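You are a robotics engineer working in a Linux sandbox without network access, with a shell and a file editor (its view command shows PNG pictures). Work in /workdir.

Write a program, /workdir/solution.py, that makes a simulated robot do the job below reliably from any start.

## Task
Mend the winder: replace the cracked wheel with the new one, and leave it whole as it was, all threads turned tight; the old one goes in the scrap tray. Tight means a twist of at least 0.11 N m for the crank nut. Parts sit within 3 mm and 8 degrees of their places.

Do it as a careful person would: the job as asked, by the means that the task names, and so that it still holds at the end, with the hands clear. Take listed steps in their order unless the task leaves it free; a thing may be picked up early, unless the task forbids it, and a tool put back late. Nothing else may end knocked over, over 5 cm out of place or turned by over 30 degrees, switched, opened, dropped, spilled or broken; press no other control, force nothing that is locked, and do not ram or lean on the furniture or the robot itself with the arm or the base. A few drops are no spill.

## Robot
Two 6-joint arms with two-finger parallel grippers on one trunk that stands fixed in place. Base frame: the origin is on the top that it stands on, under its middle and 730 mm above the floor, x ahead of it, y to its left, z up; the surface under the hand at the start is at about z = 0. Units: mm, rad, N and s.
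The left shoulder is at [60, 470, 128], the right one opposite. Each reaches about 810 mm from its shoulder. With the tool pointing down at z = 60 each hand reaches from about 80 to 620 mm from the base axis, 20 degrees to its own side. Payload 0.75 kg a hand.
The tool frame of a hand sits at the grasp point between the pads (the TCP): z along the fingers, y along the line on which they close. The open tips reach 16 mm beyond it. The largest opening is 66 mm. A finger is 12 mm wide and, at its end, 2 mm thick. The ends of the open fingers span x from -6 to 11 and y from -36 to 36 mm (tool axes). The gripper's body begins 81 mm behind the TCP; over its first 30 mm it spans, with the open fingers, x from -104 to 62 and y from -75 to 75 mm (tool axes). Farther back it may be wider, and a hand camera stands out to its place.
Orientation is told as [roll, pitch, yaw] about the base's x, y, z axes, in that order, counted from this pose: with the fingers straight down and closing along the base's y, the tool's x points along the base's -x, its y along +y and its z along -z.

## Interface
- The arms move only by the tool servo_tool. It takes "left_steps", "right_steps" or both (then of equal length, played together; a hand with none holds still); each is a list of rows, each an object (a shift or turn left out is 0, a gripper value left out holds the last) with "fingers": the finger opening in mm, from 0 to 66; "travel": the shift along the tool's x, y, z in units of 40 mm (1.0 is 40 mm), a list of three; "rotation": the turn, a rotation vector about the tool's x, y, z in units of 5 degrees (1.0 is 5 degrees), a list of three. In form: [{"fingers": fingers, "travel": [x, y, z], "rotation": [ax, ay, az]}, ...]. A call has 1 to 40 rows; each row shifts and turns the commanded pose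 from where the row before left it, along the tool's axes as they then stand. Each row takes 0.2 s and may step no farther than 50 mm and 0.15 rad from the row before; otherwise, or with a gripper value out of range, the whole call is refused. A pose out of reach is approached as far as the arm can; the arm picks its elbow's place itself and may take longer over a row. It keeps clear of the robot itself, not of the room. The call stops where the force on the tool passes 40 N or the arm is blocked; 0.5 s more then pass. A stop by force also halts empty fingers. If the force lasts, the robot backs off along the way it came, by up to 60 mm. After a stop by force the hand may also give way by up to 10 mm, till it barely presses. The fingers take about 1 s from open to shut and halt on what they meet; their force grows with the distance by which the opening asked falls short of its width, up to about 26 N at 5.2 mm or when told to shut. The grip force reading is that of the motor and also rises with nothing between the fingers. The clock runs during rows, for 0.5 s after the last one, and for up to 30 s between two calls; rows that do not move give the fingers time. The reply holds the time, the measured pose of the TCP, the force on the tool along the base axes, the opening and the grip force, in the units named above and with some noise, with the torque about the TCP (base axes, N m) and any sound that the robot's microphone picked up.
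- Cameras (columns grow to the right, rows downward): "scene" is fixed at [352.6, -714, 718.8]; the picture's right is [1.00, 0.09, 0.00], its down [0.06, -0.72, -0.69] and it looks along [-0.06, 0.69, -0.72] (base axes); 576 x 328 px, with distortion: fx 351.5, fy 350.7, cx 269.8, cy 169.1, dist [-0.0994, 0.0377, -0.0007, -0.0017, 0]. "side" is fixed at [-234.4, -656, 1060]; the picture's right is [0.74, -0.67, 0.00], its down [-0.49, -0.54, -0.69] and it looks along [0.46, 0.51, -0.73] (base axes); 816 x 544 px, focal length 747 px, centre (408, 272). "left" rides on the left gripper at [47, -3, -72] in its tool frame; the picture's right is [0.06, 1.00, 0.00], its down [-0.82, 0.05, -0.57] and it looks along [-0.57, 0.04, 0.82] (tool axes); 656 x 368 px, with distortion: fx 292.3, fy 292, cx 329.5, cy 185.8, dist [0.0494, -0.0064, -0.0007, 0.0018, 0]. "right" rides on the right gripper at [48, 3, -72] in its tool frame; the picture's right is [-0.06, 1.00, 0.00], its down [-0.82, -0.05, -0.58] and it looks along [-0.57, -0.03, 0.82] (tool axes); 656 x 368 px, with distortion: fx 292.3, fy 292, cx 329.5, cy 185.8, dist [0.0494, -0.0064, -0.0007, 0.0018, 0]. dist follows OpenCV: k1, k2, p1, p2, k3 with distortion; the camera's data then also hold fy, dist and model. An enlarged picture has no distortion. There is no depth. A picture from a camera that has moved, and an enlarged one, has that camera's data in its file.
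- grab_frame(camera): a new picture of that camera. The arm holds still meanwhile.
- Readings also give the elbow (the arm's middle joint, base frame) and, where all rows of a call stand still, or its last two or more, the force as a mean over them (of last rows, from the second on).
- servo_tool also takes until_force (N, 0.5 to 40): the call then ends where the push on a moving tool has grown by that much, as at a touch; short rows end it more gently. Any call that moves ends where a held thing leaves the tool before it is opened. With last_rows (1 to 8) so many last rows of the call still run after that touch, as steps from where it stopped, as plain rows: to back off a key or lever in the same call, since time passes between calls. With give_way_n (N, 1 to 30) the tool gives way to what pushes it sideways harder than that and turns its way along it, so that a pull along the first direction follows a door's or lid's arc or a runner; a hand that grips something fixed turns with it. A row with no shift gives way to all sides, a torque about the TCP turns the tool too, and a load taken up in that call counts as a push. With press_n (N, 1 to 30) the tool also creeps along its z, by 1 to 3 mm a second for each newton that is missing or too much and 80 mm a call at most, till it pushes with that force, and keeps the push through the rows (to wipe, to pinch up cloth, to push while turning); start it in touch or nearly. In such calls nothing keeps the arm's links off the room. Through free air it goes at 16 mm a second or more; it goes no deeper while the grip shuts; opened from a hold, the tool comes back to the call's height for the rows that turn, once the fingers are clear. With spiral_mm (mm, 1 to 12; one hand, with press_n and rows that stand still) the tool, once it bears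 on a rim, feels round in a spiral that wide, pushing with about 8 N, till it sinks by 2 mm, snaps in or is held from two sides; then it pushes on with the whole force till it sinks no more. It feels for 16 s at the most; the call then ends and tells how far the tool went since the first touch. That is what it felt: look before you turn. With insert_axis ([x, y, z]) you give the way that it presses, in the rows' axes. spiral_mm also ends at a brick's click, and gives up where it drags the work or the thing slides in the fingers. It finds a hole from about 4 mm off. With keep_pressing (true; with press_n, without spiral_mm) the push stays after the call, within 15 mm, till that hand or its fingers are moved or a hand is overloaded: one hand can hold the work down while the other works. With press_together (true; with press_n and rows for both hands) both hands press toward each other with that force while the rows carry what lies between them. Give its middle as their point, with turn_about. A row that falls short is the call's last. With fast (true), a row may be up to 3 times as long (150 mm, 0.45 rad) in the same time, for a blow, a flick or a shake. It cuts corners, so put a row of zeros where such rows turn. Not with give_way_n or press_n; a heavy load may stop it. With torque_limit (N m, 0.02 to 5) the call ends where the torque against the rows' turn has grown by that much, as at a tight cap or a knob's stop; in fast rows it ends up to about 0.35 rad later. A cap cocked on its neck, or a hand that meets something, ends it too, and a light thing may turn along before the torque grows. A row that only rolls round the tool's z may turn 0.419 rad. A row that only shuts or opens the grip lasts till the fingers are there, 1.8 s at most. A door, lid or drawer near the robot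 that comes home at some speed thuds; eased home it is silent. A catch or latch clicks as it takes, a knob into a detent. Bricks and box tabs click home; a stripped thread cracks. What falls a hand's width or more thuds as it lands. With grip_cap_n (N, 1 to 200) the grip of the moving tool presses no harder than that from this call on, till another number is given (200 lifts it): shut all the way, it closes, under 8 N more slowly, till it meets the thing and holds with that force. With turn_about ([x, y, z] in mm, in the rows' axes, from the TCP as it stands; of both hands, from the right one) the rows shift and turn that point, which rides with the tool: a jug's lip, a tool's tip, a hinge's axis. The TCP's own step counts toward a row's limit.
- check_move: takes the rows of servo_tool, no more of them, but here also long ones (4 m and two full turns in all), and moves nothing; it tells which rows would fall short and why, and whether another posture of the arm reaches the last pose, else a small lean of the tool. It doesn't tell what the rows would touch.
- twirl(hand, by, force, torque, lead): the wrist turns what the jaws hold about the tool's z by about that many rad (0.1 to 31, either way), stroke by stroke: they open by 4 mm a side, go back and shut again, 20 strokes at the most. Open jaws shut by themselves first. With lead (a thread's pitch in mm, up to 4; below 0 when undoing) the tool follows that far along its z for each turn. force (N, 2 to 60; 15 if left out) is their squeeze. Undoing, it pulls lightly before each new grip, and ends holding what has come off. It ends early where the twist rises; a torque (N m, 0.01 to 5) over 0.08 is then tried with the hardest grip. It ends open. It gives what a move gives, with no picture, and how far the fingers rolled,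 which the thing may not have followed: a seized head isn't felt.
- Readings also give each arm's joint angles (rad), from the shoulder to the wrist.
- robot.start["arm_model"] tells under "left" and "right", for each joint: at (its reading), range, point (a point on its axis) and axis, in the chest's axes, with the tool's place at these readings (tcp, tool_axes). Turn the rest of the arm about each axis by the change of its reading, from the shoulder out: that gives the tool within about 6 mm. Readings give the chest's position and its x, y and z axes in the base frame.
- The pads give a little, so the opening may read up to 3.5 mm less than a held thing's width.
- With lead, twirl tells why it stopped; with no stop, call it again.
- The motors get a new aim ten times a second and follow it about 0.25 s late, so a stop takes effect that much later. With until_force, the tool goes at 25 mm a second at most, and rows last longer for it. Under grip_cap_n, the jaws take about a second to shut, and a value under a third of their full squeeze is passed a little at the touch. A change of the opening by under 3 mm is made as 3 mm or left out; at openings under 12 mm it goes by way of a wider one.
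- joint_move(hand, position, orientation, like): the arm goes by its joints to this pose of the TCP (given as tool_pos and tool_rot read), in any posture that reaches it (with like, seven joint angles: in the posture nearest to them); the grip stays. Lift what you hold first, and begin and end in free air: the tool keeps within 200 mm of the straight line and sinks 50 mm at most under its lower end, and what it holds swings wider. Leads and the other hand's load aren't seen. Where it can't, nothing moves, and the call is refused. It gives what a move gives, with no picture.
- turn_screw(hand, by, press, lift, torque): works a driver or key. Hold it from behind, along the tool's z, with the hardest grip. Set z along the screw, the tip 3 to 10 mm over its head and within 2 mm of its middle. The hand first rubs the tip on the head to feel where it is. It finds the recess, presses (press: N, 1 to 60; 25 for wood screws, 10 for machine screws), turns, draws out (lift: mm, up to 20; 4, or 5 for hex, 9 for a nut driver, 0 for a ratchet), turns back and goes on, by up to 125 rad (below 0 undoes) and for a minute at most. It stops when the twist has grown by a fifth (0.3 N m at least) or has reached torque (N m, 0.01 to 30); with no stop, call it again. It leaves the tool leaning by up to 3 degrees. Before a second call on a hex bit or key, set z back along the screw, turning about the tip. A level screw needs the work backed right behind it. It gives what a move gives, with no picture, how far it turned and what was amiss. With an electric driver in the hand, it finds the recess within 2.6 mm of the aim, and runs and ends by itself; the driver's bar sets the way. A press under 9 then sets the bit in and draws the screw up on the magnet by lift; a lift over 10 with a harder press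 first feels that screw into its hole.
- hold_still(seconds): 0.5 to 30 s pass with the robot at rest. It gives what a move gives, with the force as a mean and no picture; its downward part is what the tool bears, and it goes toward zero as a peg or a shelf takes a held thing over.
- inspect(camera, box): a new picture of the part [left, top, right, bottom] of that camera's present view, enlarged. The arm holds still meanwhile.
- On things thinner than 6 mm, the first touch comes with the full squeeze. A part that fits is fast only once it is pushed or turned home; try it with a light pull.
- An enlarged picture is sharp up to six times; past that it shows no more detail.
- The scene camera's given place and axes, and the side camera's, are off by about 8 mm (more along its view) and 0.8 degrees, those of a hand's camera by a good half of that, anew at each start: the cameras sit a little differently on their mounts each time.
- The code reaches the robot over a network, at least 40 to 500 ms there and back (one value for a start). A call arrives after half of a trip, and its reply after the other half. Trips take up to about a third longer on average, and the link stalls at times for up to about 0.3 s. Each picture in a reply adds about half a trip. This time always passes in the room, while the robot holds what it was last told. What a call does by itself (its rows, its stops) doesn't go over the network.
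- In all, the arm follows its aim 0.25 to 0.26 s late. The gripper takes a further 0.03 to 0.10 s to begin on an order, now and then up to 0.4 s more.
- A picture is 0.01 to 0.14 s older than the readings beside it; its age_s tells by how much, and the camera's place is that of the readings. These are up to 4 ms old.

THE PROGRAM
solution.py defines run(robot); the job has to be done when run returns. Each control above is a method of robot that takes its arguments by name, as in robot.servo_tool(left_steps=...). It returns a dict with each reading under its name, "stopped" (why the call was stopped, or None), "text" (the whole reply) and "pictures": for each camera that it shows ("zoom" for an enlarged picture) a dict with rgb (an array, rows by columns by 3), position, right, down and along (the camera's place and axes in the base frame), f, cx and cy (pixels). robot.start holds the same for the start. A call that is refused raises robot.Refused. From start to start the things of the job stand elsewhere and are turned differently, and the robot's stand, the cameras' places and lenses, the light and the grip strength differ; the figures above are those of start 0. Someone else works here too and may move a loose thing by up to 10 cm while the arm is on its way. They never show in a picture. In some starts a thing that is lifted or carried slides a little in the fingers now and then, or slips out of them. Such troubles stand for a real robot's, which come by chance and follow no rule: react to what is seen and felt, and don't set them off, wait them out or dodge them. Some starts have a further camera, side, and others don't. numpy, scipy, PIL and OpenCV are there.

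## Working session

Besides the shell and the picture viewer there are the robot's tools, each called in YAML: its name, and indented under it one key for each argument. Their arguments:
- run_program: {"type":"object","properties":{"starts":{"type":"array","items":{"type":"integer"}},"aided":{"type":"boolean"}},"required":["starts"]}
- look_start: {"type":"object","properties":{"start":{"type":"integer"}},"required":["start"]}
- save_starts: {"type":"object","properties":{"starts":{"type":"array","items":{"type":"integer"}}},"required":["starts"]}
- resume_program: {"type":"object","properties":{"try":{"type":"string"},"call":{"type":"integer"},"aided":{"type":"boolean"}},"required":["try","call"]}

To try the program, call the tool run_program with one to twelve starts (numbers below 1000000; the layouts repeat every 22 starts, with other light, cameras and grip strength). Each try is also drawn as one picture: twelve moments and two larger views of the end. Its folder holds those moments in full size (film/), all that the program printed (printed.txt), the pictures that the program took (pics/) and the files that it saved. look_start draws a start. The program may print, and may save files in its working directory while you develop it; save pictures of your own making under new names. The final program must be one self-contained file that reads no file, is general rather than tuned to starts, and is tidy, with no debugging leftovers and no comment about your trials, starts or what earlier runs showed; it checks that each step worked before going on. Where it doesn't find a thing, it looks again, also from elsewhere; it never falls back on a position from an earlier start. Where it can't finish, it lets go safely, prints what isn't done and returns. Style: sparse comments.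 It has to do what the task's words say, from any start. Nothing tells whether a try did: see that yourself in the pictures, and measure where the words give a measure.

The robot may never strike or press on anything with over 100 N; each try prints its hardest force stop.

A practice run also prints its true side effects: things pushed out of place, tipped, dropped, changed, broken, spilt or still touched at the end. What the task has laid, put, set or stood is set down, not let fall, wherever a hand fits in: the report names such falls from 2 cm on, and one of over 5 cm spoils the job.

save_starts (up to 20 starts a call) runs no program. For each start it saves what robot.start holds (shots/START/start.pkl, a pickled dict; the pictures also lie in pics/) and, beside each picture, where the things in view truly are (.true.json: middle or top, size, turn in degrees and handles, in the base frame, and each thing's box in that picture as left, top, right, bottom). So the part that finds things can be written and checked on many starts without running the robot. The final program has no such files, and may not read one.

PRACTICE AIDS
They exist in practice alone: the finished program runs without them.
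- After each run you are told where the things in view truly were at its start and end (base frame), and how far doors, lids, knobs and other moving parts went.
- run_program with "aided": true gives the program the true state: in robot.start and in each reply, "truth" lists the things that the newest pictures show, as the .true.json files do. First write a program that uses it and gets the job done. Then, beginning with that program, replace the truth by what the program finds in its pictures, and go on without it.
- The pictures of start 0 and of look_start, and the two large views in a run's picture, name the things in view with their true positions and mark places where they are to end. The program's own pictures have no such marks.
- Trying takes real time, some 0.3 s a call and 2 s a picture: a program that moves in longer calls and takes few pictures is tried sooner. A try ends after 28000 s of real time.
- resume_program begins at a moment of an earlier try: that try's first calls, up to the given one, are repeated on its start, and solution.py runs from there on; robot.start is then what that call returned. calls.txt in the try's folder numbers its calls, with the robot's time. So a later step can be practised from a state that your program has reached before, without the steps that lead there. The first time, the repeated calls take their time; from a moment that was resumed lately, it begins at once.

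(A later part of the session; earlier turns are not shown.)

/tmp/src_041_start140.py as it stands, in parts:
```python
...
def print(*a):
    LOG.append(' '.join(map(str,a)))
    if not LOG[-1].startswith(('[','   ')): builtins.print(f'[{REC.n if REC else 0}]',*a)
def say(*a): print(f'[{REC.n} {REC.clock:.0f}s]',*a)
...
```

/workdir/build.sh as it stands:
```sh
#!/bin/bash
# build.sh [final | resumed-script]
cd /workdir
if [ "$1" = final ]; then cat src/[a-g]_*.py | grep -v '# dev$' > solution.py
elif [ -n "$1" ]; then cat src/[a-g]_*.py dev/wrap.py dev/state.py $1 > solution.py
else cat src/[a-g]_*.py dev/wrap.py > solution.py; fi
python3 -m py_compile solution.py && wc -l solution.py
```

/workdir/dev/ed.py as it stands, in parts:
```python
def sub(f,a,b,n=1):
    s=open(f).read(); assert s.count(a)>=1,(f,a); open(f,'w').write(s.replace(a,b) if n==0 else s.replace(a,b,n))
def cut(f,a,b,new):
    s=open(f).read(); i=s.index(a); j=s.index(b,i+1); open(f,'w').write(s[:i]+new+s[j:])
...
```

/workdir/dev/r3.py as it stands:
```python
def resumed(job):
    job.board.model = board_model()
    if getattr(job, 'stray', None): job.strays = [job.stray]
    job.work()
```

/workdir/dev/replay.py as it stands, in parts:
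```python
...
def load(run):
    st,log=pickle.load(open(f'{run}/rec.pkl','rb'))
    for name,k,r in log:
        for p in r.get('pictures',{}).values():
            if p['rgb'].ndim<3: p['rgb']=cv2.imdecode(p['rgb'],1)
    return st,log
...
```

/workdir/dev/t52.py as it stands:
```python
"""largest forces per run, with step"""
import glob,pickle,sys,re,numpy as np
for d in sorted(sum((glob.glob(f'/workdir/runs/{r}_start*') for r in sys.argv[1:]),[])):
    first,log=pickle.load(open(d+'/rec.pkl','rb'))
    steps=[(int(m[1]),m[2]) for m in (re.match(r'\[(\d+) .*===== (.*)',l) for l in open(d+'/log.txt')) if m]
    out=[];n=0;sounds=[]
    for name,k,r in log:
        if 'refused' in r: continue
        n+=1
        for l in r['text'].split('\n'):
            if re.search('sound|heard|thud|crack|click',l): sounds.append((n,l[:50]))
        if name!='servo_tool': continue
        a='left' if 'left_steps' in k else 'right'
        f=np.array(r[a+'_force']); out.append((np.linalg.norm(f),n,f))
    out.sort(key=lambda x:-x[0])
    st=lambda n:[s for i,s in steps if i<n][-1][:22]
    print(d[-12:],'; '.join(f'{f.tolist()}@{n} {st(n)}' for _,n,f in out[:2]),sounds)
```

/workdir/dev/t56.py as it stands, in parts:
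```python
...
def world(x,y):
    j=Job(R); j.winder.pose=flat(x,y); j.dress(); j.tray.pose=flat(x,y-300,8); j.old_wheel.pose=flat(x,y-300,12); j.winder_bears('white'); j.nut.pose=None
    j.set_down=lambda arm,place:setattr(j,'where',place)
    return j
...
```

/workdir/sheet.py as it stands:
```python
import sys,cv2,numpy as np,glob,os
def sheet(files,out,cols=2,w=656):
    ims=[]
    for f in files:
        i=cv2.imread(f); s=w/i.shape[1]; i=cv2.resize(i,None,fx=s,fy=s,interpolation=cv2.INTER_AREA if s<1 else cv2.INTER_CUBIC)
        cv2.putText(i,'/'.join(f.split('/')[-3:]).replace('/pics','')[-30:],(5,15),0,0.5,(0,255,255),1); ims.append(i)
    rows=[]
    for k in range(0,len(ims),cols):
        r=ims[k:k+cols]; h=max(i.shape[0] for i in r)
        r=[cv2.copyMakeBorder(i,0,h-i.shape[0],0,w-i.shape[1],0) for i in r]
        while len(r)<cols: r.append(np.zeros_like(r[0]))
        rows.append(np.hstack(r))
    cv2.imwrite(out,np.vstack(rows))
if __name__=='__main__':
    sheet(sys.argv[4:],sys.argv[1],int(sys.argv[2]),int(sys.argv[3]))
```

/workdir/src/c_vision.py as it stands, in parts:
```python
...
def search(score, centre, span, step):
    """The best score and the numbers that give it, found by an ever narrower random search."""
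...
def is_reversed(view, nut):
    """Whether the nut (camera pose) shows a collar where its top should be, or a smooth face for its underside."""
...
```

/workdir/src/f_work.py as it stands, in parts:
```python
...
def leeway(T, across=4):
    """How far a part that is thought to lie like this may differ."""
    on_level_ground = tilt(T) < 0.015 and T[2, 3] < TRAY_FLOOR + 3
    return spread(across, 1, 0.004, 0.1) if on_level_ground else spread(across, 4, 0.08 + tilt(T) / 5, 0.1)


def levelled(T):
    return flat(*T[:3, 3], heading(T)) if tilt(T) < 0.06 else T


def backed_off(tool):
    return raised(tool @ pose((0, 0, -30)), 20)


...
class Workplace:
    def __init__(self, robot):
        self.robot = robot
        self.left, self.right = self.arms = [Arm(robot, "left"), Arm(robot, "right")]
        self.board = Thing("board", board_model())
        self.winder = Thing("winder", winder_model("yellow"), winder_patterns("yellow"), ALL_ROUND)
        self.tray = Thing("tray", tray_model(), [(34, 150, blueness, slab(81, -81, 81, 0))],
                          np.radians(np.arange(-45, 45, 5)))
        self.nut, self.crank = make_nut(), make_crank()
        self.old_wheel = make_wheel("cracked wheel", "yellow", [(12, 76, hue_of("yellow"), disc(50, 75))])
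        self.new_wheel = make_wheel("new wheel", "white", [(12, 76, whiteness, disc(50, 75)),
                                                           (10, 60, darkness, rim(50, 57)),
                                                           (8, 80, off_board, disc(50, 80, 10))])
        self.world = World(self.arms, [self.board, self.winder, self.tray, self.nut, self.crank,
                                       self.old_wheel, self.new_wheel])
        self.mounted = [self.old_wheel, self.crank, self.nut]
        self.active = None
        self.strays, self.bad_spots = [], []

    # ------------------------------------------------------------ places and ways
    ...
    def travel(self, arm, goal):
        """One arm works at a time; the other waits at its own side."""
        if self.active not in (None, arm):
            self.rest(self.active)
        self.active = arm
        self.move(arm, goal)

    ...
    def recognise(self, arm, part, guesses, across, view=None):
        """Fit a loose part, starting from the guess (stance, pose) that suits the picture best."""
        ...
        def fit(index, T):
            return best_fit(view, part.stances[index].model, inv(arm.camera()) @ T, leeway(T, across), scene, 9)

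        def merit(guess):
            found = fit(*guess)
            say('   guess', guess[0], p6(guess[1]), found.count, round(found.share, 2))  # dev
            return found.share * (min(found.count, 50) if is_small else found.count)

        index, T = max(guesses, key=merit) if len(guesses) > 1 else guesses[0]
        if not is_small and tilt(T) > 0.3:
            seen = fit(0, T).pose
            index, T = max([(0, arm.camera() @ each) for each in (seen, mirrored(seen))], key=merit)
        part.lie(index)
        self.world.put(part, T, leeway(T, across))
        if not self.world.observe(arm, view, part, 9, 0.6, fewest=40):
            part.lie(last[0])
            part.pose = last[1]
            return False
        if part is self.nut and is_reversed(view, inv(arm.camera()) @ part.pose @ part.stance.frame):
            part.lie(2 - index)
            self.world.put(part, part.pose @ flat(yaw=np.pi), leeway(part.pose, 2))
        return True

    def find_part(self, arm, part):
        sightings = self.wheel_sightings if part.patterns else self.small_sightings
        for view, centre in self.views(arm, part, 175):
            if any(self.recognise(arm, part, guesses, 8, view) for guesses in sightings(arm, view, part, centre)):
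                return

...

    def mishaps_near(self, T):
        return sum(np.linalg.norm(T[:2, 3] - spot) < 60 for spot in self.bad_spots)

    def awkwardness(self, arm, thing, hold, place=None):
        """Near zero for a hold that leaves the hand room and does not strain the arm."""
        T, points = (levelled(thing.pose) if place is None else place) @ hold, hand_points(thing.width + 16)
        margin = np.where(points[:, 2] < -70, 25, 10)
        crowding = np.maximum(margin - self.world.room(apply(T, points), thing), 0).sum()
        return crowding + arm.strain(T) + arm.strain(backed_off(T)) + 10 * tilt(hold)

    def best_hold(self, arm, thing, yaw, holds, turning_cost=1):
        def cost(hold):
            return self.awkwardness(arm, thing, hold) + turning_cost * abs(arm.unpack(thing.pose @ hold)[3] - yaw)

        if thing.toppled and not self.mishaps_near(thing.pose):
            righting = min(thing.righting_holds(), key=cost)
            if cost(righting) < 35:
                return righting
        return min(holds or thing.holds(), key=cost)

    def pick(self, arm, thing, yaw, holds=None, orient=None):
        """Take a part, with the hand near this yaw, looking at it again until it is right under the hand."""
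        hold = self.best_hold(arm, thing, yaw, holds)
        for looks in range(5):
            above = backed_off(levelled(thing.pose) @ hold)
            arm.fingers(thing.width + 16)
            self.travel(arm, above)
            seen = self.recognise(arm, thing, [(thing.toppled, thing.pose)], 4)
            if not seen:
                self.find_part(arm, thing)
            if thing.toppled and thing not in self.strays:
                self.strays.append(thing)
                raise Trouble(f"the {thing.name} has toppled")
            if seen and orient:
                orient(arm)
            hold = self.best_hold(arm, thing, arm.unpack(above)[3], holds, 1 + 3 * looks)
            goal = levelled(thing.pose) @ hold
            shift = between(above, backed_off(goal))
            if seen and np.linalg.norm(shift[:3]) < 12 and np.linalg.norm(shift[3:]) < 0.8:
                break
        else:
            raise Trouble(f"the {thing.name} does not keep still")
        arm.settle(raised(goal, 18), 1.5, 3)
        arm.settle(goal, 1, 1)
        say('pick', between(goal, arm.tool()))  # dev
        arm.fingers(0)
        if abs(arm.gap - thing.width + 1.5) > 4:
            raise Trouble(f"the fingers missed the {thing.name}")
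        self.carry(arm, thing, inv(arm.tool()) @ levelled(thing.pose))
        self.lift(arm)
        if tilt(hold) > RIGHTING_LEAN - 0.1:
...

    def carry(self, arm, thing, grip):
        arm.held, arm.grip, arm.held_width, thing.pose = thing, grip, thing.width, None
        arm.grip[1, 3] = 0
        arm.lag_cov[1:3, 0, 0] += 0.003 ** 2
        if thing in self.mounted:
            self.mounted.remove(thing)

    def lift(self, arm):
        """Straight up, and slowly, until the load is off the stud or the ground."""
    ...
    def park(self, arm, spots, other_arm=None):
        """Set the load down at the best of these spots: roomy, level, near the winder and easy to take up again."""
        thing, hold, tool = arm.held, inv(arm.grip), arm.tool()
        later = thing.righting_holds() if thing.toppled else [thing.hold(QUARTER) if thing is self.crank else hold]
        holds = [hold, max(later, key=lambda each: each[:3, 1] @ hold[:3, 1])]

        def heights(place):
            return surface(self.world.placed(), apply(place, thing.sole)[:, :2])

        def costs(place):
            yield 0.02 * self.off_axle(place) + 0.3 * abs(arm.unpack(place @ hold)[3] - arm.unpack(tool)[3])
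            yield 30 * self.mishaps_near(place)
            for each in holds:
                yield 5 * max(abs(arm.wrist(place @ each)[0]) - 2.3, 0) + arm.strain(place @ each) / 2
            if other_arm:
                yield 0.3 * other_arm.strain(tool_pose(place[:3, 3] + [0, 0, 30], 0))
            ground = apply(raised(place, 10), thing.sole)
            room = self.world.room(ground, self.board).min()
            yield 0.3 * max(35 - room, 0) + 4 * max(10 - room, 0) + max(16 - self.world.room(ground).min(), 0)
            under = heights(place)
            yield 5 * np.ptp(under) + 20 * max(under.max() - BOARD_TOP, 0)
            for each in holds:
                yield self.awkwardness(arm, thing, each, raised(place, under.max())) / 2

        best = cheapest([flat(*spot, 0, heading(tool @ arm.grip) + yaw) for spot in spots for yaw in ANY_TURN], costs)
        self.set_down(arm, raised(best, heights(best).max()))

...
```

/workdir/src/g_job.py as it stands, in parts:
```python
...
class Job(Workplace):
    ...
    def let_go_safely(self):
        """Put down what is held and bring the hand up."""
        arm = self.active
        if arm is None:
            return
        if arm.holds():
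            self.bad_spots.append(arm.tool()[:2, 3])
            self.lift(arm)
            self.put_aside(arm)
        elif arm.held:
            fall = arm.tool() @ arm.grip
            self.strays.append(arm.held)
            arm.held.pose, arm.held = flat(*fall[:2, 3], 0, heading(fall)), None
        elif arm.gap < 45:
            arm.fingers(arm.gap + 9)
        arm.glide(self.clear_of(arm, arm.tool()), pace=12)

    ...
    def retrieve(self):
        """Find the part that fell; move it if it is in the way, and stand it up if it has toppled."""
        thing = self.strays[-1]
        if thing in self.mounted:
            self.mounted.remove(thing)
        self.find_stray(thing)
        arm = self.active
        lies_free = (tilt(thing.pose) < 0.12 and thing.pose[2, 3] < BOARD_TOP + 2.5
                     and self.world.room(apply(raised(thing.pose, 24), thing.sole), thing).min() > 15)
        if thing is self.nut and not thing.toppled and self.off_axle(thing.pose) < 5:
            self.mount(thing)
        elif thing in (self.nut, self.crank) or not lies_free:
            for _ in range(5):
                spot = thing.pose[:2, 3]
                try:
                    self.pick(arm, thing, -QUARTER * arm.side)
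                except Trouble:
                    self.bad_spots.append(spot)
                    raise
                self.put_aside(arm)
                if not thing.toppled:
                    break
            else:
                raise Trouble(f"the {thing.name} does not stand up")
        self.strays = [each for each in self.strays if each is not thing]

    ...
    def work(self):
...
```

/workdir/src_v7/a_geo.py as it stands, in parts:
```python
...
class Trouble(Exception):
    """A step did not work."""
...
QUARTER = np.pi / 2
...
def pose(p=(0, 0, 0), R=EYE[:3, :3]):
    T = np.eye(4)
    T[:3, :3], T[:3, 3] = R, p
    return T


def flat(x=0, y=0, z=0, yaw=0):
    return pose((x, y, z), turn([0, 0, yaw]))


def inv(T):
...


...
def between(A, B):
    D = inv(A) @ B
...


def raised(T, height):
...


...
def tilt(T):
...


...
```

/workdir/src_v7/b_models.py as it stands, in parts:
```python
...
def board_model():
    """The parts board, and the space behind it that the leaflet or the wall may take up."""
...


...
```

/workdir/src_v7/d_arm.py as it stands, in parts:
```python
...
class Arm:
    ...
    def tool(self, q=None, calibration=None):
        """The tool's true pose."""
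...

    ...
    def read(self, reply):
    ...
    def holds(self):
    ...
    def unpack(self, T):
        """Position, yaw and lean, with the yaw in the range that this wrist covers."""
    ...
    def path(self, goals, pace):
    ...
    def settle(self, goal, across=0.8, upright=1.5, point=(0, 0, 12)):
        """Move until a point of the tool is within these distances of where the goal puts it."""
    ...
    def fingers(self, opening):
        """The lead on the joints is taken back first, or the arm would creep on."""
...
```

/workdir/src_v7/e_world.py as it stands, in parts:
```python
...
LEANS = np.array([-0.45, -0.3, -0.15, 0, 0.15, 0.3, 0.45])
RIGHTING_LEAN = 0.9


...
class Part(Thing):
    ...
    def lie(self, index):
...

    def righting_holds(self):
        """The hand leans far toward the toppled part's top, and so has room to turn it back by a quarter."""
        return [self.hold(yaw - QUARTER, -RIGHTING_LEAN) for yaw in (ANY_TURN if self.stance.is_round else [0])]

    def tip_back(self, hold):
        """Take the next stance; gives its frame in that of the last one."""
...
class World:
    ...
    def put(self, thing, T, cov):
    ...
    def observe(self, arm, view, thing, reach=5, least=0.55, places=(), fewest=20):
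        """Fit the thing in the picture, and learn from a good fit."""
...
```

```bash
cd /workdir && python3 sheet.py /tmp/s.png 2 700 runs/052_start227/pics/307_left.png runs/052_start227/pics/310_left.png runs/052_start227/pics/315_zoom.png runs/052_start227/pics/321_left.png
```

```text
(no output)
```

View /tmp/s.png

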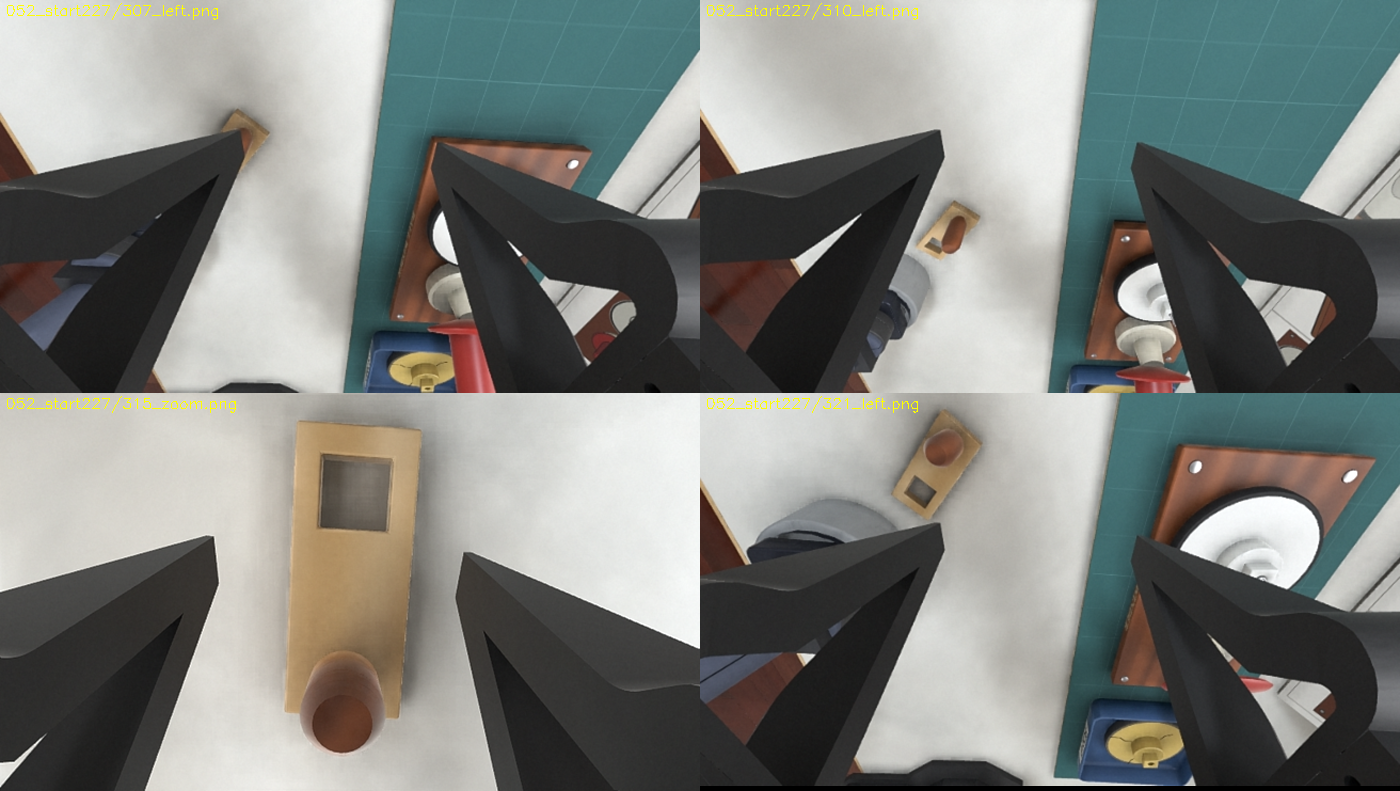

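```bash
cd /workdir && cat > dev/t63.py <<'EOF'
import glob,re,pickle,os,numpy as np
seen=set()
for d in sorted(glob.glob('runs/0[2-9]*')):
    if not os.path.exists(d+'/log.txt'): continue
    L=open(d+'/log.txt').read().split('\n')
    idx=[i for i,l in enumerate(L) if 'slipped out' in l and l.startswith('Could')]
    if not idx: continue
    try: st,log=pickle.load(open(d+'/rec.pkl','rb'))
    except Exception: continue
    ev=[(k,r) for name,k,r in log if 'left the tool' in str(r.get('stopped'))]
    for j,i in enumerate(idx):
        part=re.search(r'the ([a-z ]+) slipped',L[i].split(':')[1]).group(1)
        f=next((l for l in L[i:] if re.search(r'\]     '+part+r' \[',l)),None)
        pos=None
        if len(ev)==len(idx):
            k,r=ev[j]; h='left' if 'left_steps' in k else 'right'; pos=np.array(r[h+'_tool_pos'])
        p=np.array(re.search(part+r' \[([^\]]*)\]',f).group(1).split(),float) if f else None
        key=(d.split('start')[1],part,None if pos is None else tuple((pos/15).round()))
        if key in seen: continue
        seen.add(key)
        print(d[5:],part,L[i][10:32],'tool',pos,'found',p,'dist',None if p is None or pos is None else round(np.hypot(*(p-pos)[:2])))
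EOF
python3 dev/t63.py | cut -c1-200
```

```text
041_start143 cracked wheel take the cracked wheel tool [309.5  40.8  88.6] found [312.3  31.1  28.6] dist 10
041_start145 crank fit the crank at this  tool [239.9 244.7 100.3] found [ 1.942e+02  2.172e+02 -1.000e-01] dist 53
041_start148 cracked wheel put the cracked wheel  tool [312.4  19.8 168.2] found [316.   32.6  75.4] dist 13
041_start148 new wheel fit the new wheel at t tool [375.3 210.4 127.1] found [380.1 228.1   8.1] dist 18
043_start153 cracked wheel take the cracked wheel tool [371.2  89.6  96.8] found [363.7  84.6  29.7] dist 9
043_start158 nut take the nut off at th tool [242.1 144.9 144.9] found [264.3 145.6   9.3] dist 22
044_start164 crank take the crank off at  tool [220.9 152.  113.2] found [205.3 133.5  10. ] dist 24
046_start179 cracked wheel take the cracked wheel tool [226.3  39.2 148.8] found [255.9  45.3   6.5] dist 30
047_start189 cracked wheel take the cracked wheel tool [366.4 140.3  98.1] found [357.1 136.7  30.4] dist 10
047_start195 new wheel fit the new wheel at t tool [414.8 299.7 128.6] found [435.4 336.3   8. ] dist 42
047_start197 nut take the nut off at th tool [342.7  98.3 143. ] found [276.5 110.7   8.3] dist 67
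047_start197 cracked wheel take the cracked wheel tool [371.6  88.1 106.4] found [363.9  85.   30.2] dist 8
048_start199 nut start the nut on its t tool [196.7 -99.1 134.9] found [183.1 -79.3  10.4] dist 24
048_start235 crank take the crank off at  tool [193.5 151.3  88.6] found [151.   90.1  -0. ] dist 75
048_start235 crank get back the part that tool [193.5 149.5  77.1] found [189.1 141.9  -0.6] dist 9
048_start235 nut start the nut on its t tool [ 222.2 -151.6  134.5] found [ 2.259e+02 -2.058e+02 -2.000e-01] dist 54
050_start207 crank take the crank off at  tool [313.8 154.1 161.9] found [279.4 170.9   9.1] dist 38
050_start259 crank take the crank off at  tool [319.1  -2.5 111. ] found [212.1  20.2   6.8] dist 109
050_start264 crank fit the crank at this  tool [221.3 150.5 158. ] found [171.  126.8  -0.7] dist 56
050_start264 crank fit the crank at this  tool [201.1 166.7  35.3] found [199.3 148.   -1. ] dist 19
051_start214 nut take the nut off at th tool [291.1  57.1 147.6] found [326.3  66.8  74.1] dist 37
051_start216 crank take the crank off at  tool [208.5 156.  163.2] found [221.3  30.3   8.1] dist 126
051_start218 nut take the nut off at th tool [255.2 121.4 146.5] found [176.8 133.6   0.3] dist 79
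051_start219 new wheel fit the new wheel at t tool [343.2 223.  110.3] found [356.8 261.1   8.2] dist 40
051_start219 new wheel fit the new wheel at t tool [339.1 215.9 107.7] found [340.8 231.9   8.1] dist 16
051_start227 nut take the nut off at th tool [247.7  91.6 151.7] found None dist None
052_start227 nut get back the part that tool [232.5 164.  115.6] found [230.7 175.3  13. ] dist 11
052_start227 crank fit the crank at this  tool [189.1 141.1 148.6] found [66.8 59.2 -0.2] dist 147
```

```bash
cd /workdir && awk -F'[][ ]' '$2>=104 && $2<=137' runs/052_start227/log.txt | grep -v sighting | awk '!/guess/ || $NF>0.5' | cut -c1-200 | head -70; ls runs/052_start227/ov | sed -n 1,30p | tr '\n' ' '; cat > /tmp/q.py <<'EOF'
import sys; sys.path.insert(0,'dev')
from replay import *
st,log=load('runs/052_start227')
n=65
for name,k,r in log:
    if 'refused' in r: continue
    n+=1
    if 120<=n<=125: print(n,name,len(k.get('left_steps',[])),r.get('left_tool_pos'),r.get('left_tool_rot'),r.get('left_finger_gap'),r.get('left_force'),r.get('stopped'))
EOF
python3 /tmp/q.py
```

```text
[105 207s]    guess 0 [230.2 172.4   8. ] yaw -145.3 tip [ 0. -0.] 71 0.74
[105 207s]    guess 0 [230.2 172.4   0. ] yaw -145.3 tip [ 0. -0.] 59 0.61
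[105 207s]    guess 0 [230.2 172.4   8.5] yaw -145.3 tip [-1.2  0.9] 76 0.79
[105 207s]    guess 0 [233.2 171.9  12.2] yaw -146.5 tip [-26.5   5. ] 74 0.77
[105 207s]    guess 2 [228.9 171.9   8. ] yaw 124.8 tip [0. 0.] 85 0.75
[105 207s]    guess 2 [228.9 171.9   0. ] yaw 124.8 tip [0. 0.] 66 0.62
[105 207s]    guess 2 [228.9 171.9   8.7] yaw 124.8 tip [ 1.5 -1. ] 89 0.8
[105 207s]    guess 2 [231.8 171.8  13.5] yaw 124.9 tip [-25.8  -0.5] 78 0.73
[105 207s]    guess 2 [230.2 172.4   8. ] yaw 34.7 tip [0. 0.] 86 0.76
[105 207s]    guess 2 [230.2 172.4   0. ] yaw 34.7 tip [0. 0.] 65 0.61
[105 207s]    guess 2 [230.2 172.4   8.5] yaw 34.7 tip [-1.2  0.9] 81 0.73
[105 207s]    guess 2 [233.2 171.9  12.2] yaw 33.5 tip [-26.5   5. ] 79 0.74
[105 207s]    guess 0 [228.9 171.9   8. ] yaw -55.2 tip [0. 0.] 69 0.72
[105 207s]    guess 0 [228.9 171.9   0. ] yaw -55.2 tip [0. 0.] 58 0.6
[105 207s]    guess 0 [228.9 171.9   8.7] yaw -55.2 tip [ 1.5 -1. ] 70 0.73
[105 207s]    guess 0 [231.8 171.8  13.5] yaw -55.1 tip [-25.8  -0.5] 78 0.81
[105 207s] see nut: n 78 share 0.81 d [-4.   0.9 -0.1] [-14.8  11.    0. ] sd [0.5 0.7 1.3] [1.4 1.7 5.8]
[105 207s]     nut [230.7 175.3  13. ] yaw -54.8 tip [-8.4 -1. ] | tool [227.4 195.3 176.9] yaw -90.1 tip [-0.3  0.2]
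[105 207s] roughness [42. 33.] [-0.17  0.29  0.94]
[108 221s] see nut: n 36 share 0.38 d [-2.3 -1.  -2. ] [ 1.3  1.7 -0. ] sd [0.6 1.  0.5] [0.6 0.5 5.8]
[112 228s]    guess 0 [228.7 173.4   8. ] yaw 125.6 tip [0. 0.] 67 0.7
[112 228s]    guess 0 [228.7 173.4   0. ] yaw 125.6 tip [0. 0.] 58 0.6
[112 228s]    guess 0 [228.7 173.4   9.6] yaw 125.6 tip [ -0.8 -10.4] 67 0.7
[112 228s]    guess 0 [231.8 171.6  11.5] yaw 124.4 tip [-26.6   4.5] 71 0.74
[112 228s]    guess 2 [229.3 171.6   8. ] yaw 126.2 tip [0. 0.] 81 0.72
[112 228s]    guess 2 [229.3 171.6   0. ] yaw 126.2 tip [0. 0.] 67 0.62
[112 228s]    guess 2 [229.3 171.6   8.8] yaw 126.2 tip [-1.4 -2.5] 81 0.72
[112 228s]    guess 2 [231.9 170.9  13.7] yaw 125.1 tip [-26.6   4.3] 77 0.72
[112 228s]    guess 2 [228.7 173.4   8. ] yaw -54.4 tip [0. 0.] 81 0.73
[112 228s]    guess 2 [228.7 173.4   0. ] yaw -54.4 tip [0. 0.] 66 0.62
[112 228s]    guess 2 [228.7 173.4   9.6] yaw -54.4 tip [ -0.8 -10.4] 80 0.72
[112 228s]    guess 2 [231.8 171.6  11.5] yaw -55.6 tip [-26.6   4.5] 76 0.71
[112 228s]    guess 1 [230.2 178.5   9.3] yaw -22.7 tip [  0.8 -18.7] 78 0.54
[112 228s]    guess 0 [229.3 171.6   8. ] yaw -53.8 tip [0. 0.] 68 0.71
[112 228s]    guess 0 [229.3 171.6   0. ] yaw -53.8 tip [0. 0.] 60 0.62
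[112 228s]    guess 0 [229.3 171.6   8.8] yaw -53.8 tip [-1.4 -2.5] 68 0.71
[112 228s]    guess 0 [231.9 170.9  13.7] yaw -54.9 tip [-26.6   4.3] 71 0.74
[112 228s] see nut: n 71 share 0.74 d [ 2.6 -1.4  1.4] [ 14.1 -14.4  -0. ] sd [0.6 0.7 1.4] [1.4 1.8 5.8]
[112 228s]     nut [231.2 174.3  12.3] yaw 124.5 tip [-7.9  0.8] | tool [230.9 209.6 178.2] yaw -90.0 tip [-0.1  0.4]
[112 228s] roughness [51. 30.] [ 0.19 -0.3   0.93]
[115 241s] see nut: n 27 share 0.33 d [ 0.4 -1.1 -2.5] [2.5 2.7 0. ] sd [0.8 1.5 0.6] [0.6 0.5 5.8]
[119 248s]    guess 0 [228.9 171.1   8. ] yaw 144.8 tip [0. 0.] 70 0.73
[119 248s]    guess 0 [228.9 171.1   0. ] yaw 144.8 tip [0. 0.] 63 0.66
[119 248s]    guess 0 [228.9 171.1   8.5] yaw 144.8 tip [ 0.5 -1.4] 70 0.73
[119 248s]    guess 0 [232.3 171.5  11.5] yaw 145.9 tip [-26.6  -4.8] 72 0.75
[119 248s]    guess 2 [230.2 171.4   8. ] yaw 106.1 tip [0. 0.] 85 0.76
[119 248s]    guess 2 [230.2 171.4   0. ] yaw 106.1 tip [0. 0.] 64 0.6
[119 248s]    guess 2 [230.2 171.4   8.5] yaw 106.1 tip [-0.4 -0.4] 83 0.74
[119 248s]    guess 2 [228.9 171.1   8. ] yaw -35.2 tip [0. 0.] 85 0.76
[119 248s]    guess 2 [228.9 171.1   0. ] yaw -35.2 tip [0. 0.] 63 0.58
[119 248s]    guess 2 [228.9 171.1   8.5] yaw -35.2 tip [ 0.5 -1.4] 86 0.77
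[119 248s]    guess 0 [230.2 171.4   8. ] yaw -73.9 tip [0. 0.] 72 0.75
[119 248s]    guess 0 [230.2 171.4   0. ] yaw -73.9 tip [0. 0.] 63 0.66
[119 248s]    guess 0 [230.2 171.4   8.5] yaw -73.9 tip [-0.4 -0.4] 73 0.76
[119 248s] see nut: n 85 share 0.77 d [-0.4  2.4  3.1] [ 1.2 -0.2  0. ] sd [0.4 0.6 1.3] [1.  1.  5.9]
[119 248s]     nut [229.6 173.5  10.8] yaw -35.3 tip [-0.2 -2.4] | tool [230.9 208.  174. ] yaw -89.9 tip [0.1 0.1]
[119 248s] roughness [44. 35.] [-0.21 -0.32 -0.92]
[122 261s]    guess 2 [229.6 173.5  10.8] yaw -35.3 tip [-0.2 -2.4] 93 0.87
[122 261s]    guess 0 [229.6 173.5  10.8] yaw 144.7 tip [-0.2 -2.4] 76 0.79
[122 261s] see nut: n 94 share 0.87 d [ 2.1 -1.  -2.3] [ 0.4 -1.6  0. ] sd [0.2 0.3 0.5] [0.8 0.7 5.9]
[122 261s]     nut [230.5 172.    8.7] yaw -35.3 tip [-1.7 -1.8] | tool [226.  173.9  80.2] yaw -170.3 tip [0.1 0. ]
[122 261s] roughness [35. 17.] [ 0.22 -0.27 -0.94]
[123 263s] settled in 1 [-1.3 -0.6 -0.4] [-5.  2. -7.]
[124 265s] ===== let go
[126 268s] ===== check on the winder
[126 268s] ===== get back the part that fell
[130 272s]    guess 0 [229.8 172.9   8. ] yaw -129.0 tip [ 0. -0.] 72 0.75
[130 272s]    guess 0 [229.8 172.9   0. ] yaw -129.0 tip [ 0. -0.] 67 0.7
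[130 272s]    guess 0 [229.8 172.9   8.4] yaw -129.0 tip [-0.4 -0.2] 69 0.72
[130 272s]    guess 0 [233.  173.3  12.2] yaw -128.3 tip [-26.8  -2.9] 74 0.77
069_nut.jpg 072_winder.jpg 073_crank.jpg 076_crank.jpg 082_held_crank.jpg 090_nut.jpg 093_nut.jpg 105_nut.jpg 108_nut.jpg 112_nut.jpg 115_nut.jpg 119_nut.jpg 122_nut.jpg 130_nut.jpg 133_nut.jpg 141_held_nut.jpg 149_nut.jpg 166_nut.jpg 183_winder.jpg 185_winder.jpg 190_cracked_wheel.jpg 205_held_cracked_wheel.jpg 210_cracked_wheel.jpg 214_new_wheel.jpg 217_new_wheel.jpg 218_new_wheel.jpg 225_winder.jpg 227_held_new_wheel.jpg 244_new_wheel.jpg 246_winder.jpg 120 servo_tool 3 [235.1, 212.9, 175.6] [0.032, 0.018, -1.581] 42.0 [-0.4, 0.8, 0.1] None
121 servo_tool 15 [230.9, 177.0, 81.6] [-0.009, 0.035, -2.995] 42.0 [1.1, -0.5, 1.8] None
122 inspect 0 None None None None None
123 servo_tool 6 [236.3, 175.3, 48.0] [-0.003, 0.039, -2.729] 42.0 [0.1, 0.6, 0.7] None
124 servo_tool 4 [235.0, 174.3, 35.7] [0.0, 0.037, -2.735] 43.0 [-2.1, 5.2, 21.1] None
125 servo_tool 3 [235.8, 172.8, 36.3] [0.009, 0.037, -2.735] 51.6 [-0.3, -0.1, 2.9] None
```

```bash
cd /workdir && cat > /tmp/e.py <<'EOF'
exec(open('/workdir/dev/ed.py').read())
sub(E,'''RIGHTING_LEAN = 0.9
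''','''STEEP_LEANS = np.array([-0.75, -0.6, 0.6])
RIGHTING_LEAN = 0.9
''')
sub(E,'''    def righting_holds(self):
''','''    def steep_holds(self):
        """For places that are hard to reach; the grip is higher, to keep the tips' corners off the ground."""
        return [raised(hold, max(5 - self.stance.pinch[2], 0)) for hold in self.holds(STEEP_LEANS)]

    def righting_holds(self):
''')
sub(F,'''        self.active = None
        self.strays, self.bad_spots = [], []
''','''        self.active = self.aim = None
        self.strays, self.mishaps = [], []
''')
sub(F,'''            return found.share * (min(found.count, 50) if is_small else found.count)
''','''            return found.share * (min(found.count, 50) * (1 - 0.3 * tilt(guess[1])) if is_small else found.count)
''')
cut(F,'''        part.lie(index)
        self.world.put(part, T, leeway(T, across))
''','''    def find_part(''','''        if part is self.nut and is_reversed(view, fit(index, T).pose @ part.stances[index].frame):
            index, T = 2 - index, T @ flat(yaw=np.pi)
        part.lie(index)
        self.world.put(part, T, leeway(T, across))
        if self.world.observe(arm, view, part, 9, 0.6, fewest=40):
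            return True
        part.lie(last[0])
        part.pose = last[1]
        return False

''')
cut(F,'''    def mishaps_near(self, T):''','''    def awkwardness(''','''    def mishaps_near(self, T, angle=np.inf):
        """How often a hand has failed about here, and turned like this to within the angle."""
        return sum(np.linalg.norm((T - bad)[:2, 3]) < 60 and np.linalg.norm(between(T, bad)[3:]) < angle
                   for bad in self.mishaps)

''')
cut(F,'''    def best_hold(''','''    def carry(''','''    def best_hold(self, arm, thing, yaw, holds, turning_cost=1):
        def cost(hold):
            T = thing.pose @ hold
            return (self.awkwardness(arm, thing, hold) + turning_cost * abs(arm.unpack(T)[3] - yaw)
                    + 25 * self.mishaps_near(T, 0.4))

        if thing.toppled and not self.mishaps_near(thing.pose):
            righting = min(thing.righting_holds(), key=cost)
            if cost(righting) < 35:
                return righting
        return min(holds or thing.holds() + thing.steep_holds() * (thing in self.strays), key=cost)

    def grasp(self, arm, thing, yaw, holds, orient):
        """Look at the part again and again until it is right under the hand, and shut the fingers on it."""
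        hold = self.best_hold(arm, thing, yaw, holds)
        self.aim = levelled(thing.pose) @ hold
        for looks in range(5):
            above = backed_off(self.aim)
            arm.fingers(thing.width + 16)
            self.travel(arm, above)
            seen = self.recognise(arm, thing, [(thing.toppled, thing.pose)], 4)
            if not seen:
                self.find_part(arm, thing)
            if thing.toppled and thing not in self.strays:
                self.strays.append(thing)
                raise Trouble(f"the {thing.name} has toppled")
            if seen and orient:
                orient(arm)
            hold = self.best_hold(arm, thing, arm.unpack(above)[3], holds, 1 + 3 * looks)
            self.aim = levelled(thing.pose) @ hold
            shift = between(above, backed_off(self.aim))
            if seen and np.linalg.norm(shift[:3]) < 12 and np.linalg.norm(shift[3:]) < 0.8:
                break
        else:
            raise Trouble(f"the {thing.name} does not keep still")
        arm.settle(raised(self.aim, 18), 1.5, 3)
        arm.settle(self.aim, 1, 1)
        say('pick', between(self.aim, arm.tool()))  # dev
        arm.fingers(0)
        if abs(arm.gap - thing.width + 1.5) > 4:
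            raise Trouble(f"the fingers missed the {thing.name}")
        return hold

    def pick(self, arm, thing, yaw, holds=None, orient=None):
        """Take a part up, with the hand near this yaw."""
        try:
            hold = self.grasp(arm, thing, yaw, holds, orient)
        except Trouble:
            self.mishaps.append(self.aim)
            raise
        self.carry(arm, thing, inv(arm.tool()) @ levelled(thing.pose))
        self.lift(arm)
        if tilt(hold) > RIGHTING_LEAN - 0.1:
            arm.grip = arm.grip @ thing.tip_back(hold)

''')
sub(G,"self.bad_spots.append(arm.tool()[:2, 3])","self.mishaps.append(arm.tool())")
sub(G,'''                spot = thing.pose[:2, 3]
                try:
                    self.pick(arm, thing, -QUARTER * arm.side)
                except Trouble:
                    self.bad_spots.append(spot)
                    raise
''','''                self.pick(arm, thing, -QUARTER * arm.side)
''')
EOF
python3 /tmp/e.py; cat dev/ed.py; sed -n '/def recognise/,/def find_part/p' src/f_work.py; grep -n "bad_spots" src/*; python3 dev/mkstate.py runs/052_start227 260 && ./build.sh dev/r3.py
```

```text
def sub(f,a,b,n=1):
    s=open(f).read(); assert s.count(a)>=1,(f,a); open(f,'w').write(s.replace(a,b) if n==0 else s.replace(a,b,n))
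def cut(f,a,b,new):
    s=open(f).read(); i=s.index(a); j=s.index(b,i+1); open(f,'w').write(s[:i]+new+s[j:])
A,B,C,D,E,F,G=['/workdir/src/'+x+'.py' for x in 'a_geo b_models c_vision d_arm e_world f_work g_job'.split()]
    def recognise(self, arm, part, guesses, across, view=None):
        """Fit a loose part, starting from the guess (stance, pose) that suits the picture best."""
        is_small = part in (self.nut, self.crank)
        if part is self.nut:
            guesses = guesses + [(2 - index, T @ flat(yaw=np.pi)) for index, T in guesses]
        if is_small:
            view = arm.close_up(np.vstack([apply(T, part.stances[index].model.corners()) for index, T in guesses]))
        view, scene, last = view or arm.picture(), self.world.scene(arm, part), (part.toppled, part.pose)

        def fit(index, T):
            return best_fit(view, part.stances[index].model, inv(arm.camera()) @ T, leeway(T, across), scene, 9)

        def merit(guess):
            found = fit(*guess)
            say('   guess', guess[0], p6(guess[1]), found.count, round(found.share, 2))  # dev
            return found.share * (min(found.count, 50) * (1 - 0.3 * tilt(guess[1])) if is_small else found.count)

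        index, T = max(guesses, key=merit) if len(guesses) > 1 else guesses[0]
        if not is_small and tilt(T) > 0.3:
            seen = fit(0, T).pose
            index, T = max([(0, arm.camera() @ each) for each in (seen, mirrored(seen))], key=merit)
        if part is self.nut and is_reversed(view, fit(index, T).pose @ part.stances[index].frame):
            index, T = 2 - index, T @ flat(yaw=np.pi)
        part.lie(index)
        self.world.put(part, T, leeway(T, across))
        if self.world.observe(arm, view, part, 9, 0.6, fewest=40):
            return True
        part.lie(last[0])
        part.pose = last[1]
        return False

    def find_part(self, arm, part):
state at 260 ['left', 'right', 'board', 'winder', 'tray', 'nut', 'crank', 'old_wheel', 'new_wheel', 'mounted', 'active', 'strays', 'bad_spots', 'nut_arm', 'calibrated', 'scrapped', 'tight', 'straight', 'stray']
2192 solution.py
```

```bash
cd /workdir && cat > /tmp/e.py <<'EOF'
exec(open('/workdir/dev/ed.py').read())
sub(F,'''        later = thing.righting_holds() if thing.toppled else [thing.hold(QUARTER) if thing is self.crank else hold]
''','''        upright = {self.crank: [thing.hold(QUARTER)], self.nut: thing.holds([0])}.get(thing, [hold])
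        later = thing.righting_holds() if thing.toppled else upright
''')
EOF
python3 /tmp/e.py; cat > dev/r3.py <<'EOF'
def resumed(job):
    job.board.model = board_model()
    if getattr(job, 'stray', None) and not job.strays: job.strays = [job.stray]
    job.work()
EOF
./build.sh dev/r3.py
```

```text
2193 solution.py
```

resume_program:
  try: "052_start227"
  call: 260

```text
start 227: the program ran to its end; ended at 775 s after 169 calls; force stops 0; side effects: none; picture: runs/053_start227/film.png
truly, at the start (base frame, mm): new wheel middle [268.0, 235.0, 27.0], turned 80.0 degrees; crank middle [322.0, 62.0, 84.0], turned 90.0 degrees; crank nut middle [322.0, 40.0, 76.0], turned -90.0 degrees; cracked wheel middle [322.0, 40.0, 49.0], turned -90.0 degrees; scrap tray top [322.0, -260.0, 12.0], turned -90.0 degrees; winder base middle [322.0, -10.0, 87.0], turned -90.0 degrees; parts board middle [322.0, -10.0, 4.0], turned -90.0 degrees; scrap tray middle [322.0, -260.0, 23.0], turned -90.0 degrees; winder leaflet middle [579.0, 42.0, 133.0], turned -93.0 degrees
truly, at the end (base frame, mm): new wheel middle [321.0, 41.0, 49.0], turned -180.0 degrees; crank middle [321.0, 64.0, 84.0], turned 90.0 degrees; crank nut middle [321.0, 41.0, 76.0], turned -121.0 degrees; cracked wheel middle [325.0, -257.0, 31.0], turned -88.0 degrees; scrap tray top [322.0, -260.0, 12.0], turned -90.0 degrees; scrap tray middle [322.0, -260.0, 23.0], turned -90.0 degrees; thread reel middle [227.0, -590.0, 21.0], turned -90.0 degrees; winder base middle [321.0, -9.0, 87.0], turned -90.0 degrees; parts board middle [322.0, -10.0, 4.0], turned -90.0 degrees
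[429] The winder is mended.
```

```bash
cd /workdir && grep "pick\|=====\|set down\|crank \[" runs/053_start227/log.txt | cut -c1-170 | head -30; python3 dev/t52.py runs/053_start227 | tail -3; python3 dev/mkstate.py runs/051_start214 71 && ./build.sh dev/r3.py
```

```text
[260 0s] ===== get back the part that fell
[264 528s]     crank [128.9 136.8  -0.2] yaw -45.7 tip [-0. -0.] | tool [177.5 164.9 177.9] yaw -89.9 tip [-0.   0.4]
[267 534s]     crank [128.4 136.3  -0.2] yaw -45.7 tip [-0.1 -0. ] | tool [140.  144.6  67.1] yaw -135.5 tip [6.1 6. ]
[269 537s] pick [-0.29 -0.05  0.05 -0.    0.   -0.  ]
[275 548s] set down [140.8 148.6  -0.1] yaw -46.1 tip [0.1 0.5] -1.5 -0.1 12.3
[277 551s] ===== fit the crank
[283 565s]     crank [141.6 149.4  -0.2] yaw -46.0 tip [-0.  0.] | tool [145.8 152.9  68. ] yaw 43.9 tip [-0.1  0.8]
[288 571s] pick [-0.44  0.76 -0.3  -0.   -0.   -0.  ]
[302 590s]     crank [319.3  34.7  59.2] yaw -0.1 tip [0.2 3.1] | tool [319.7  45.6 121.7] yaw 90.4 tip [ 0.5 -0.4]
[302 590s] ===== start the nut on its thread
[320 621s] pick [-0.28  0.36  0.03  0.01  0.01 -0.01]
[338 647s] ===== tighten the nut
[423 765s] ===== set the crank as it stood
[427 770s]     crank [319.   35.5  57.4] yaw 0.7 tip [0.  0.1] | tool [300.6  34.5 179.9] yaw -0.6 tip [ 0.1 -0.1]
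[427 770s] ===== bring the hands to rest
state at 71 ['left', 'right', 'board', 'winder', 'tray', 'nut', 'crank', 'old_wheel', 'new_wheel', 'mounted', 'active', 'stray', 'bad_spots', 'nut_arm', 'calibrated', 'scrapped', 'tight', 'straight']
2193 solution.py
```

resume_program:
  try: "051_start214"
  call: 71

```text
start 214: the program ran to its end; ended at 577 s after 275 calls; force stops 0; side effects: none; picture: runs/054_start214/film.png
truly, at the start (base frame, mm): new wheel middle [381.0, 214.0, 27.0], turned -112.0 degrees; crank middle [322.0, 62.0, 84.0], turned 90.0 degrees; crank nut middle [322.0, 40.0, 76.0], turned -90.0 degrees; cracked wheel middle [322.0, 40.0, 49.0], turned -90.0 degrees; scrap tray top [322.0, -260.0, 12.0], turned -90.0 degrees; winder base middle [322.0, -10.0, 87.0], turned -90.0 degrees; scrap tray middle [322.0, -260.0, 23.0], turned -90.0 degrees; parts board middle [322.0, -10.0, 4.0], turned -90.0 degrees; winder leaflet middle [586.0, -14.0, 133.0], turned -91.0 degrees
truly, at the end (base frame, mm): new wheel middle [321.0, 41.0, 49.0], turned -89.0 degrees; crank middle [320.0, 63.0, 84.0], turned 91.0 degrees; crank nut middle [321.0, 41.0, 76.0], turned 172.0 degrees; cracked wheel middle [324.0, -260.0, 31.0], turned -83.0 degrees; scrap tray top [322.0, -260.0, 12.0], turned -90.0 degrees; scrap tray middle [322.0, -260.0, 23.0], turned -90.0 degrees; thread reel middle [227.0, -590.0, 21.0], turned -90.0 degrees; winder base middle [321.0, -9.0, 87.0], turned -90.0 degrees; parts board middle [322.0, -10.0, 4.0], turned -90.0 degrees
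[81] Could not get back the part that fell at this go: the fingers missed the nut.
[219] Could not start the nut on its thread at this go: the nut slipped out of the fingers.
[346] The winder is mended.
```

```bash
cd /workdir && cat > dev/t64.py <<'EOF'
import glob,re,os,numpy as np
seen=set(); N=0
for d in sorted(glob.glob('runs/0[2-9]*')):
    if not os.path.exists(d+'/log.txt'): continue
    L=open(d+'/log.txt').read().split('\n'); N+=1
    last={}; held=None; step=''
    for l in L:
        if '=====' in l: step=l.split('===== ')[1]
        m=re.search(r'\] start (new wheel|tray) \S+ (\S+) (\S+)',l)
        if m: last[m.group(1)]=np.array([float(m.group(2)),float(m.group(3))])
        m=re.search(r'\]     (nut|crank|new wheel|cracked wheel) \[([^\]]*)\]',l)
        if m:
            p=np.array(m.group(2).split(),float); t=m.group(1)
            if t in last and np.hypot(*(p[:2]-last[t]))>35 and p[2]<20:
                key=(d.split('start')[1],t)
                if key not in seen: print(d[5:],t,last[t].round(),'->',p.round(),'by',(p[:2]-last[t]).round(),round(np.hypot(*(p[:2]-last[t]))),step)
                seen.add(key)
            last[t]=p[:2]; cur=t
        if re.search(r'\] pick |\] pull ',l) and 'cur' in dir(): held=cur; last.pop(held,None)
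        m=re.search(r'\] set down \[([^\]]*)\]',l)
        if m and held: last[held]=np.array(m.group(1).split(),float)[:2]
        if 'slipped' in l and held: last.pop(held,None)
print(N)
EOF
python3 dev/t64.py | cut -c1-170
```

```text
037_start132 nut [ 231. -150.] -> [235. -66.   0.] by [ 3. 85.] 85 
041_start144 new wheel [365. 255.] -> [382. 351.   8.] by [17. 96.] 98 fit the new wheel
041_start148 new wheel [380. 228.] -> [308. 284.   8.] by [-72.  56.] 91 fit the new wheel
043_start157 cracked wheel [191.  21.] -> [117.  49.   0.] by [-74.  28.] 80 take the cracked wheel off
043_start163 crank [215. 230.] -> [202. 277.  -0.] by [-14.  47.] 49 fit the crank
044_start164 new wheel [255. 220.] -> [296. 227.   8.] by [41.  7.] 41 fit the new wheel
044_start165 new wheel [328. 237.] -> [273. 295.   8.] by [-55.  58.] 80 fit the new wheel
044_start173 new wheel [425. 305.] -> [440. 337.   8.] by [15. 32.] 35 fit the new wheel
046_start176 new wheel [380. 228.] -> [385. 132.   8.] by [  4. -95.] 95 fit the new wheel
046_start179 crank [216. 229.] -> [223. 302.   0.] by [ 7. 73.] 73 fit the crank
047_start187 new wheel [340. 280.] -> [329. 238.   8.] by [-11. -42.] 44 fit the new wheel
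047_start192 nut [185. 150.] -> [162. 198.   0.] by [-24.  48.] 54 start the nut on its thread
047_start195 cracked wheel [183.  19.] -> [152.  97.   0.] by [-30.  78.] 84 take the cracked wheel off
047_start196 cracked wheel [171.   9.] -> [112.  30.   0.] by [-58.  21.] 62 take the cracked wheel off
048_start199 nut [ 286. -154.] -> [ 281. -202.   10.] by [ -5. -48.] 48 get back the part that fell
048_start205 new wheel [267. 231.] -> [321. 192.   8.] by [ 54. -39.] 66 fit the new wheel
048_start215 new wheel [411. 163.] -> [369. 207.   8.] by [-42.  45.] 61 fit the new wheel
048_start235 crank [189. 142.] -> [198. 203.  -0.] by [ 8. 62.] 62 get back the part that fell
050_start203 new wheel [309. 231.] -> [364. 308.   8.] by [54. 77.] 94 fit the new wheel
050_start208 new wheel [295. 227.] -> [353. 287.   8.] by [58. 60.] 84 fit the new wheel
050_start210 cracked wheel [196.  11.] -> [198. -61.   0.] by [  2. -72.] 72 take the cracked wheel off
050_start211 new wheel [415. 357.] -> [359. 393.   8.] by [-56.  36.] 67 fit the new wheel
050_start237 nut [170. 150.] -> [133. 208.   1.] by [-38.  58.] 69 start the nut on its thread
050_start243 new wheel [297. 233.] -> [243. 242.   8.] by [-55.   9.] 55 fit the new wheel
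051_start216 new wheel [368. 310.] -> [352. 233.   8.] by [-16. -76.] 78 fit the new wheel
051_start218 new wheel [388. 335.] -> [293. 337.   8.] by [-94.   2.] 94 fit the new wheel
051_start222 cracked wheel [193.  21.] -> [142.  74.   0.] by [-51.  53.] 74 take the cracked wheel off
108
```

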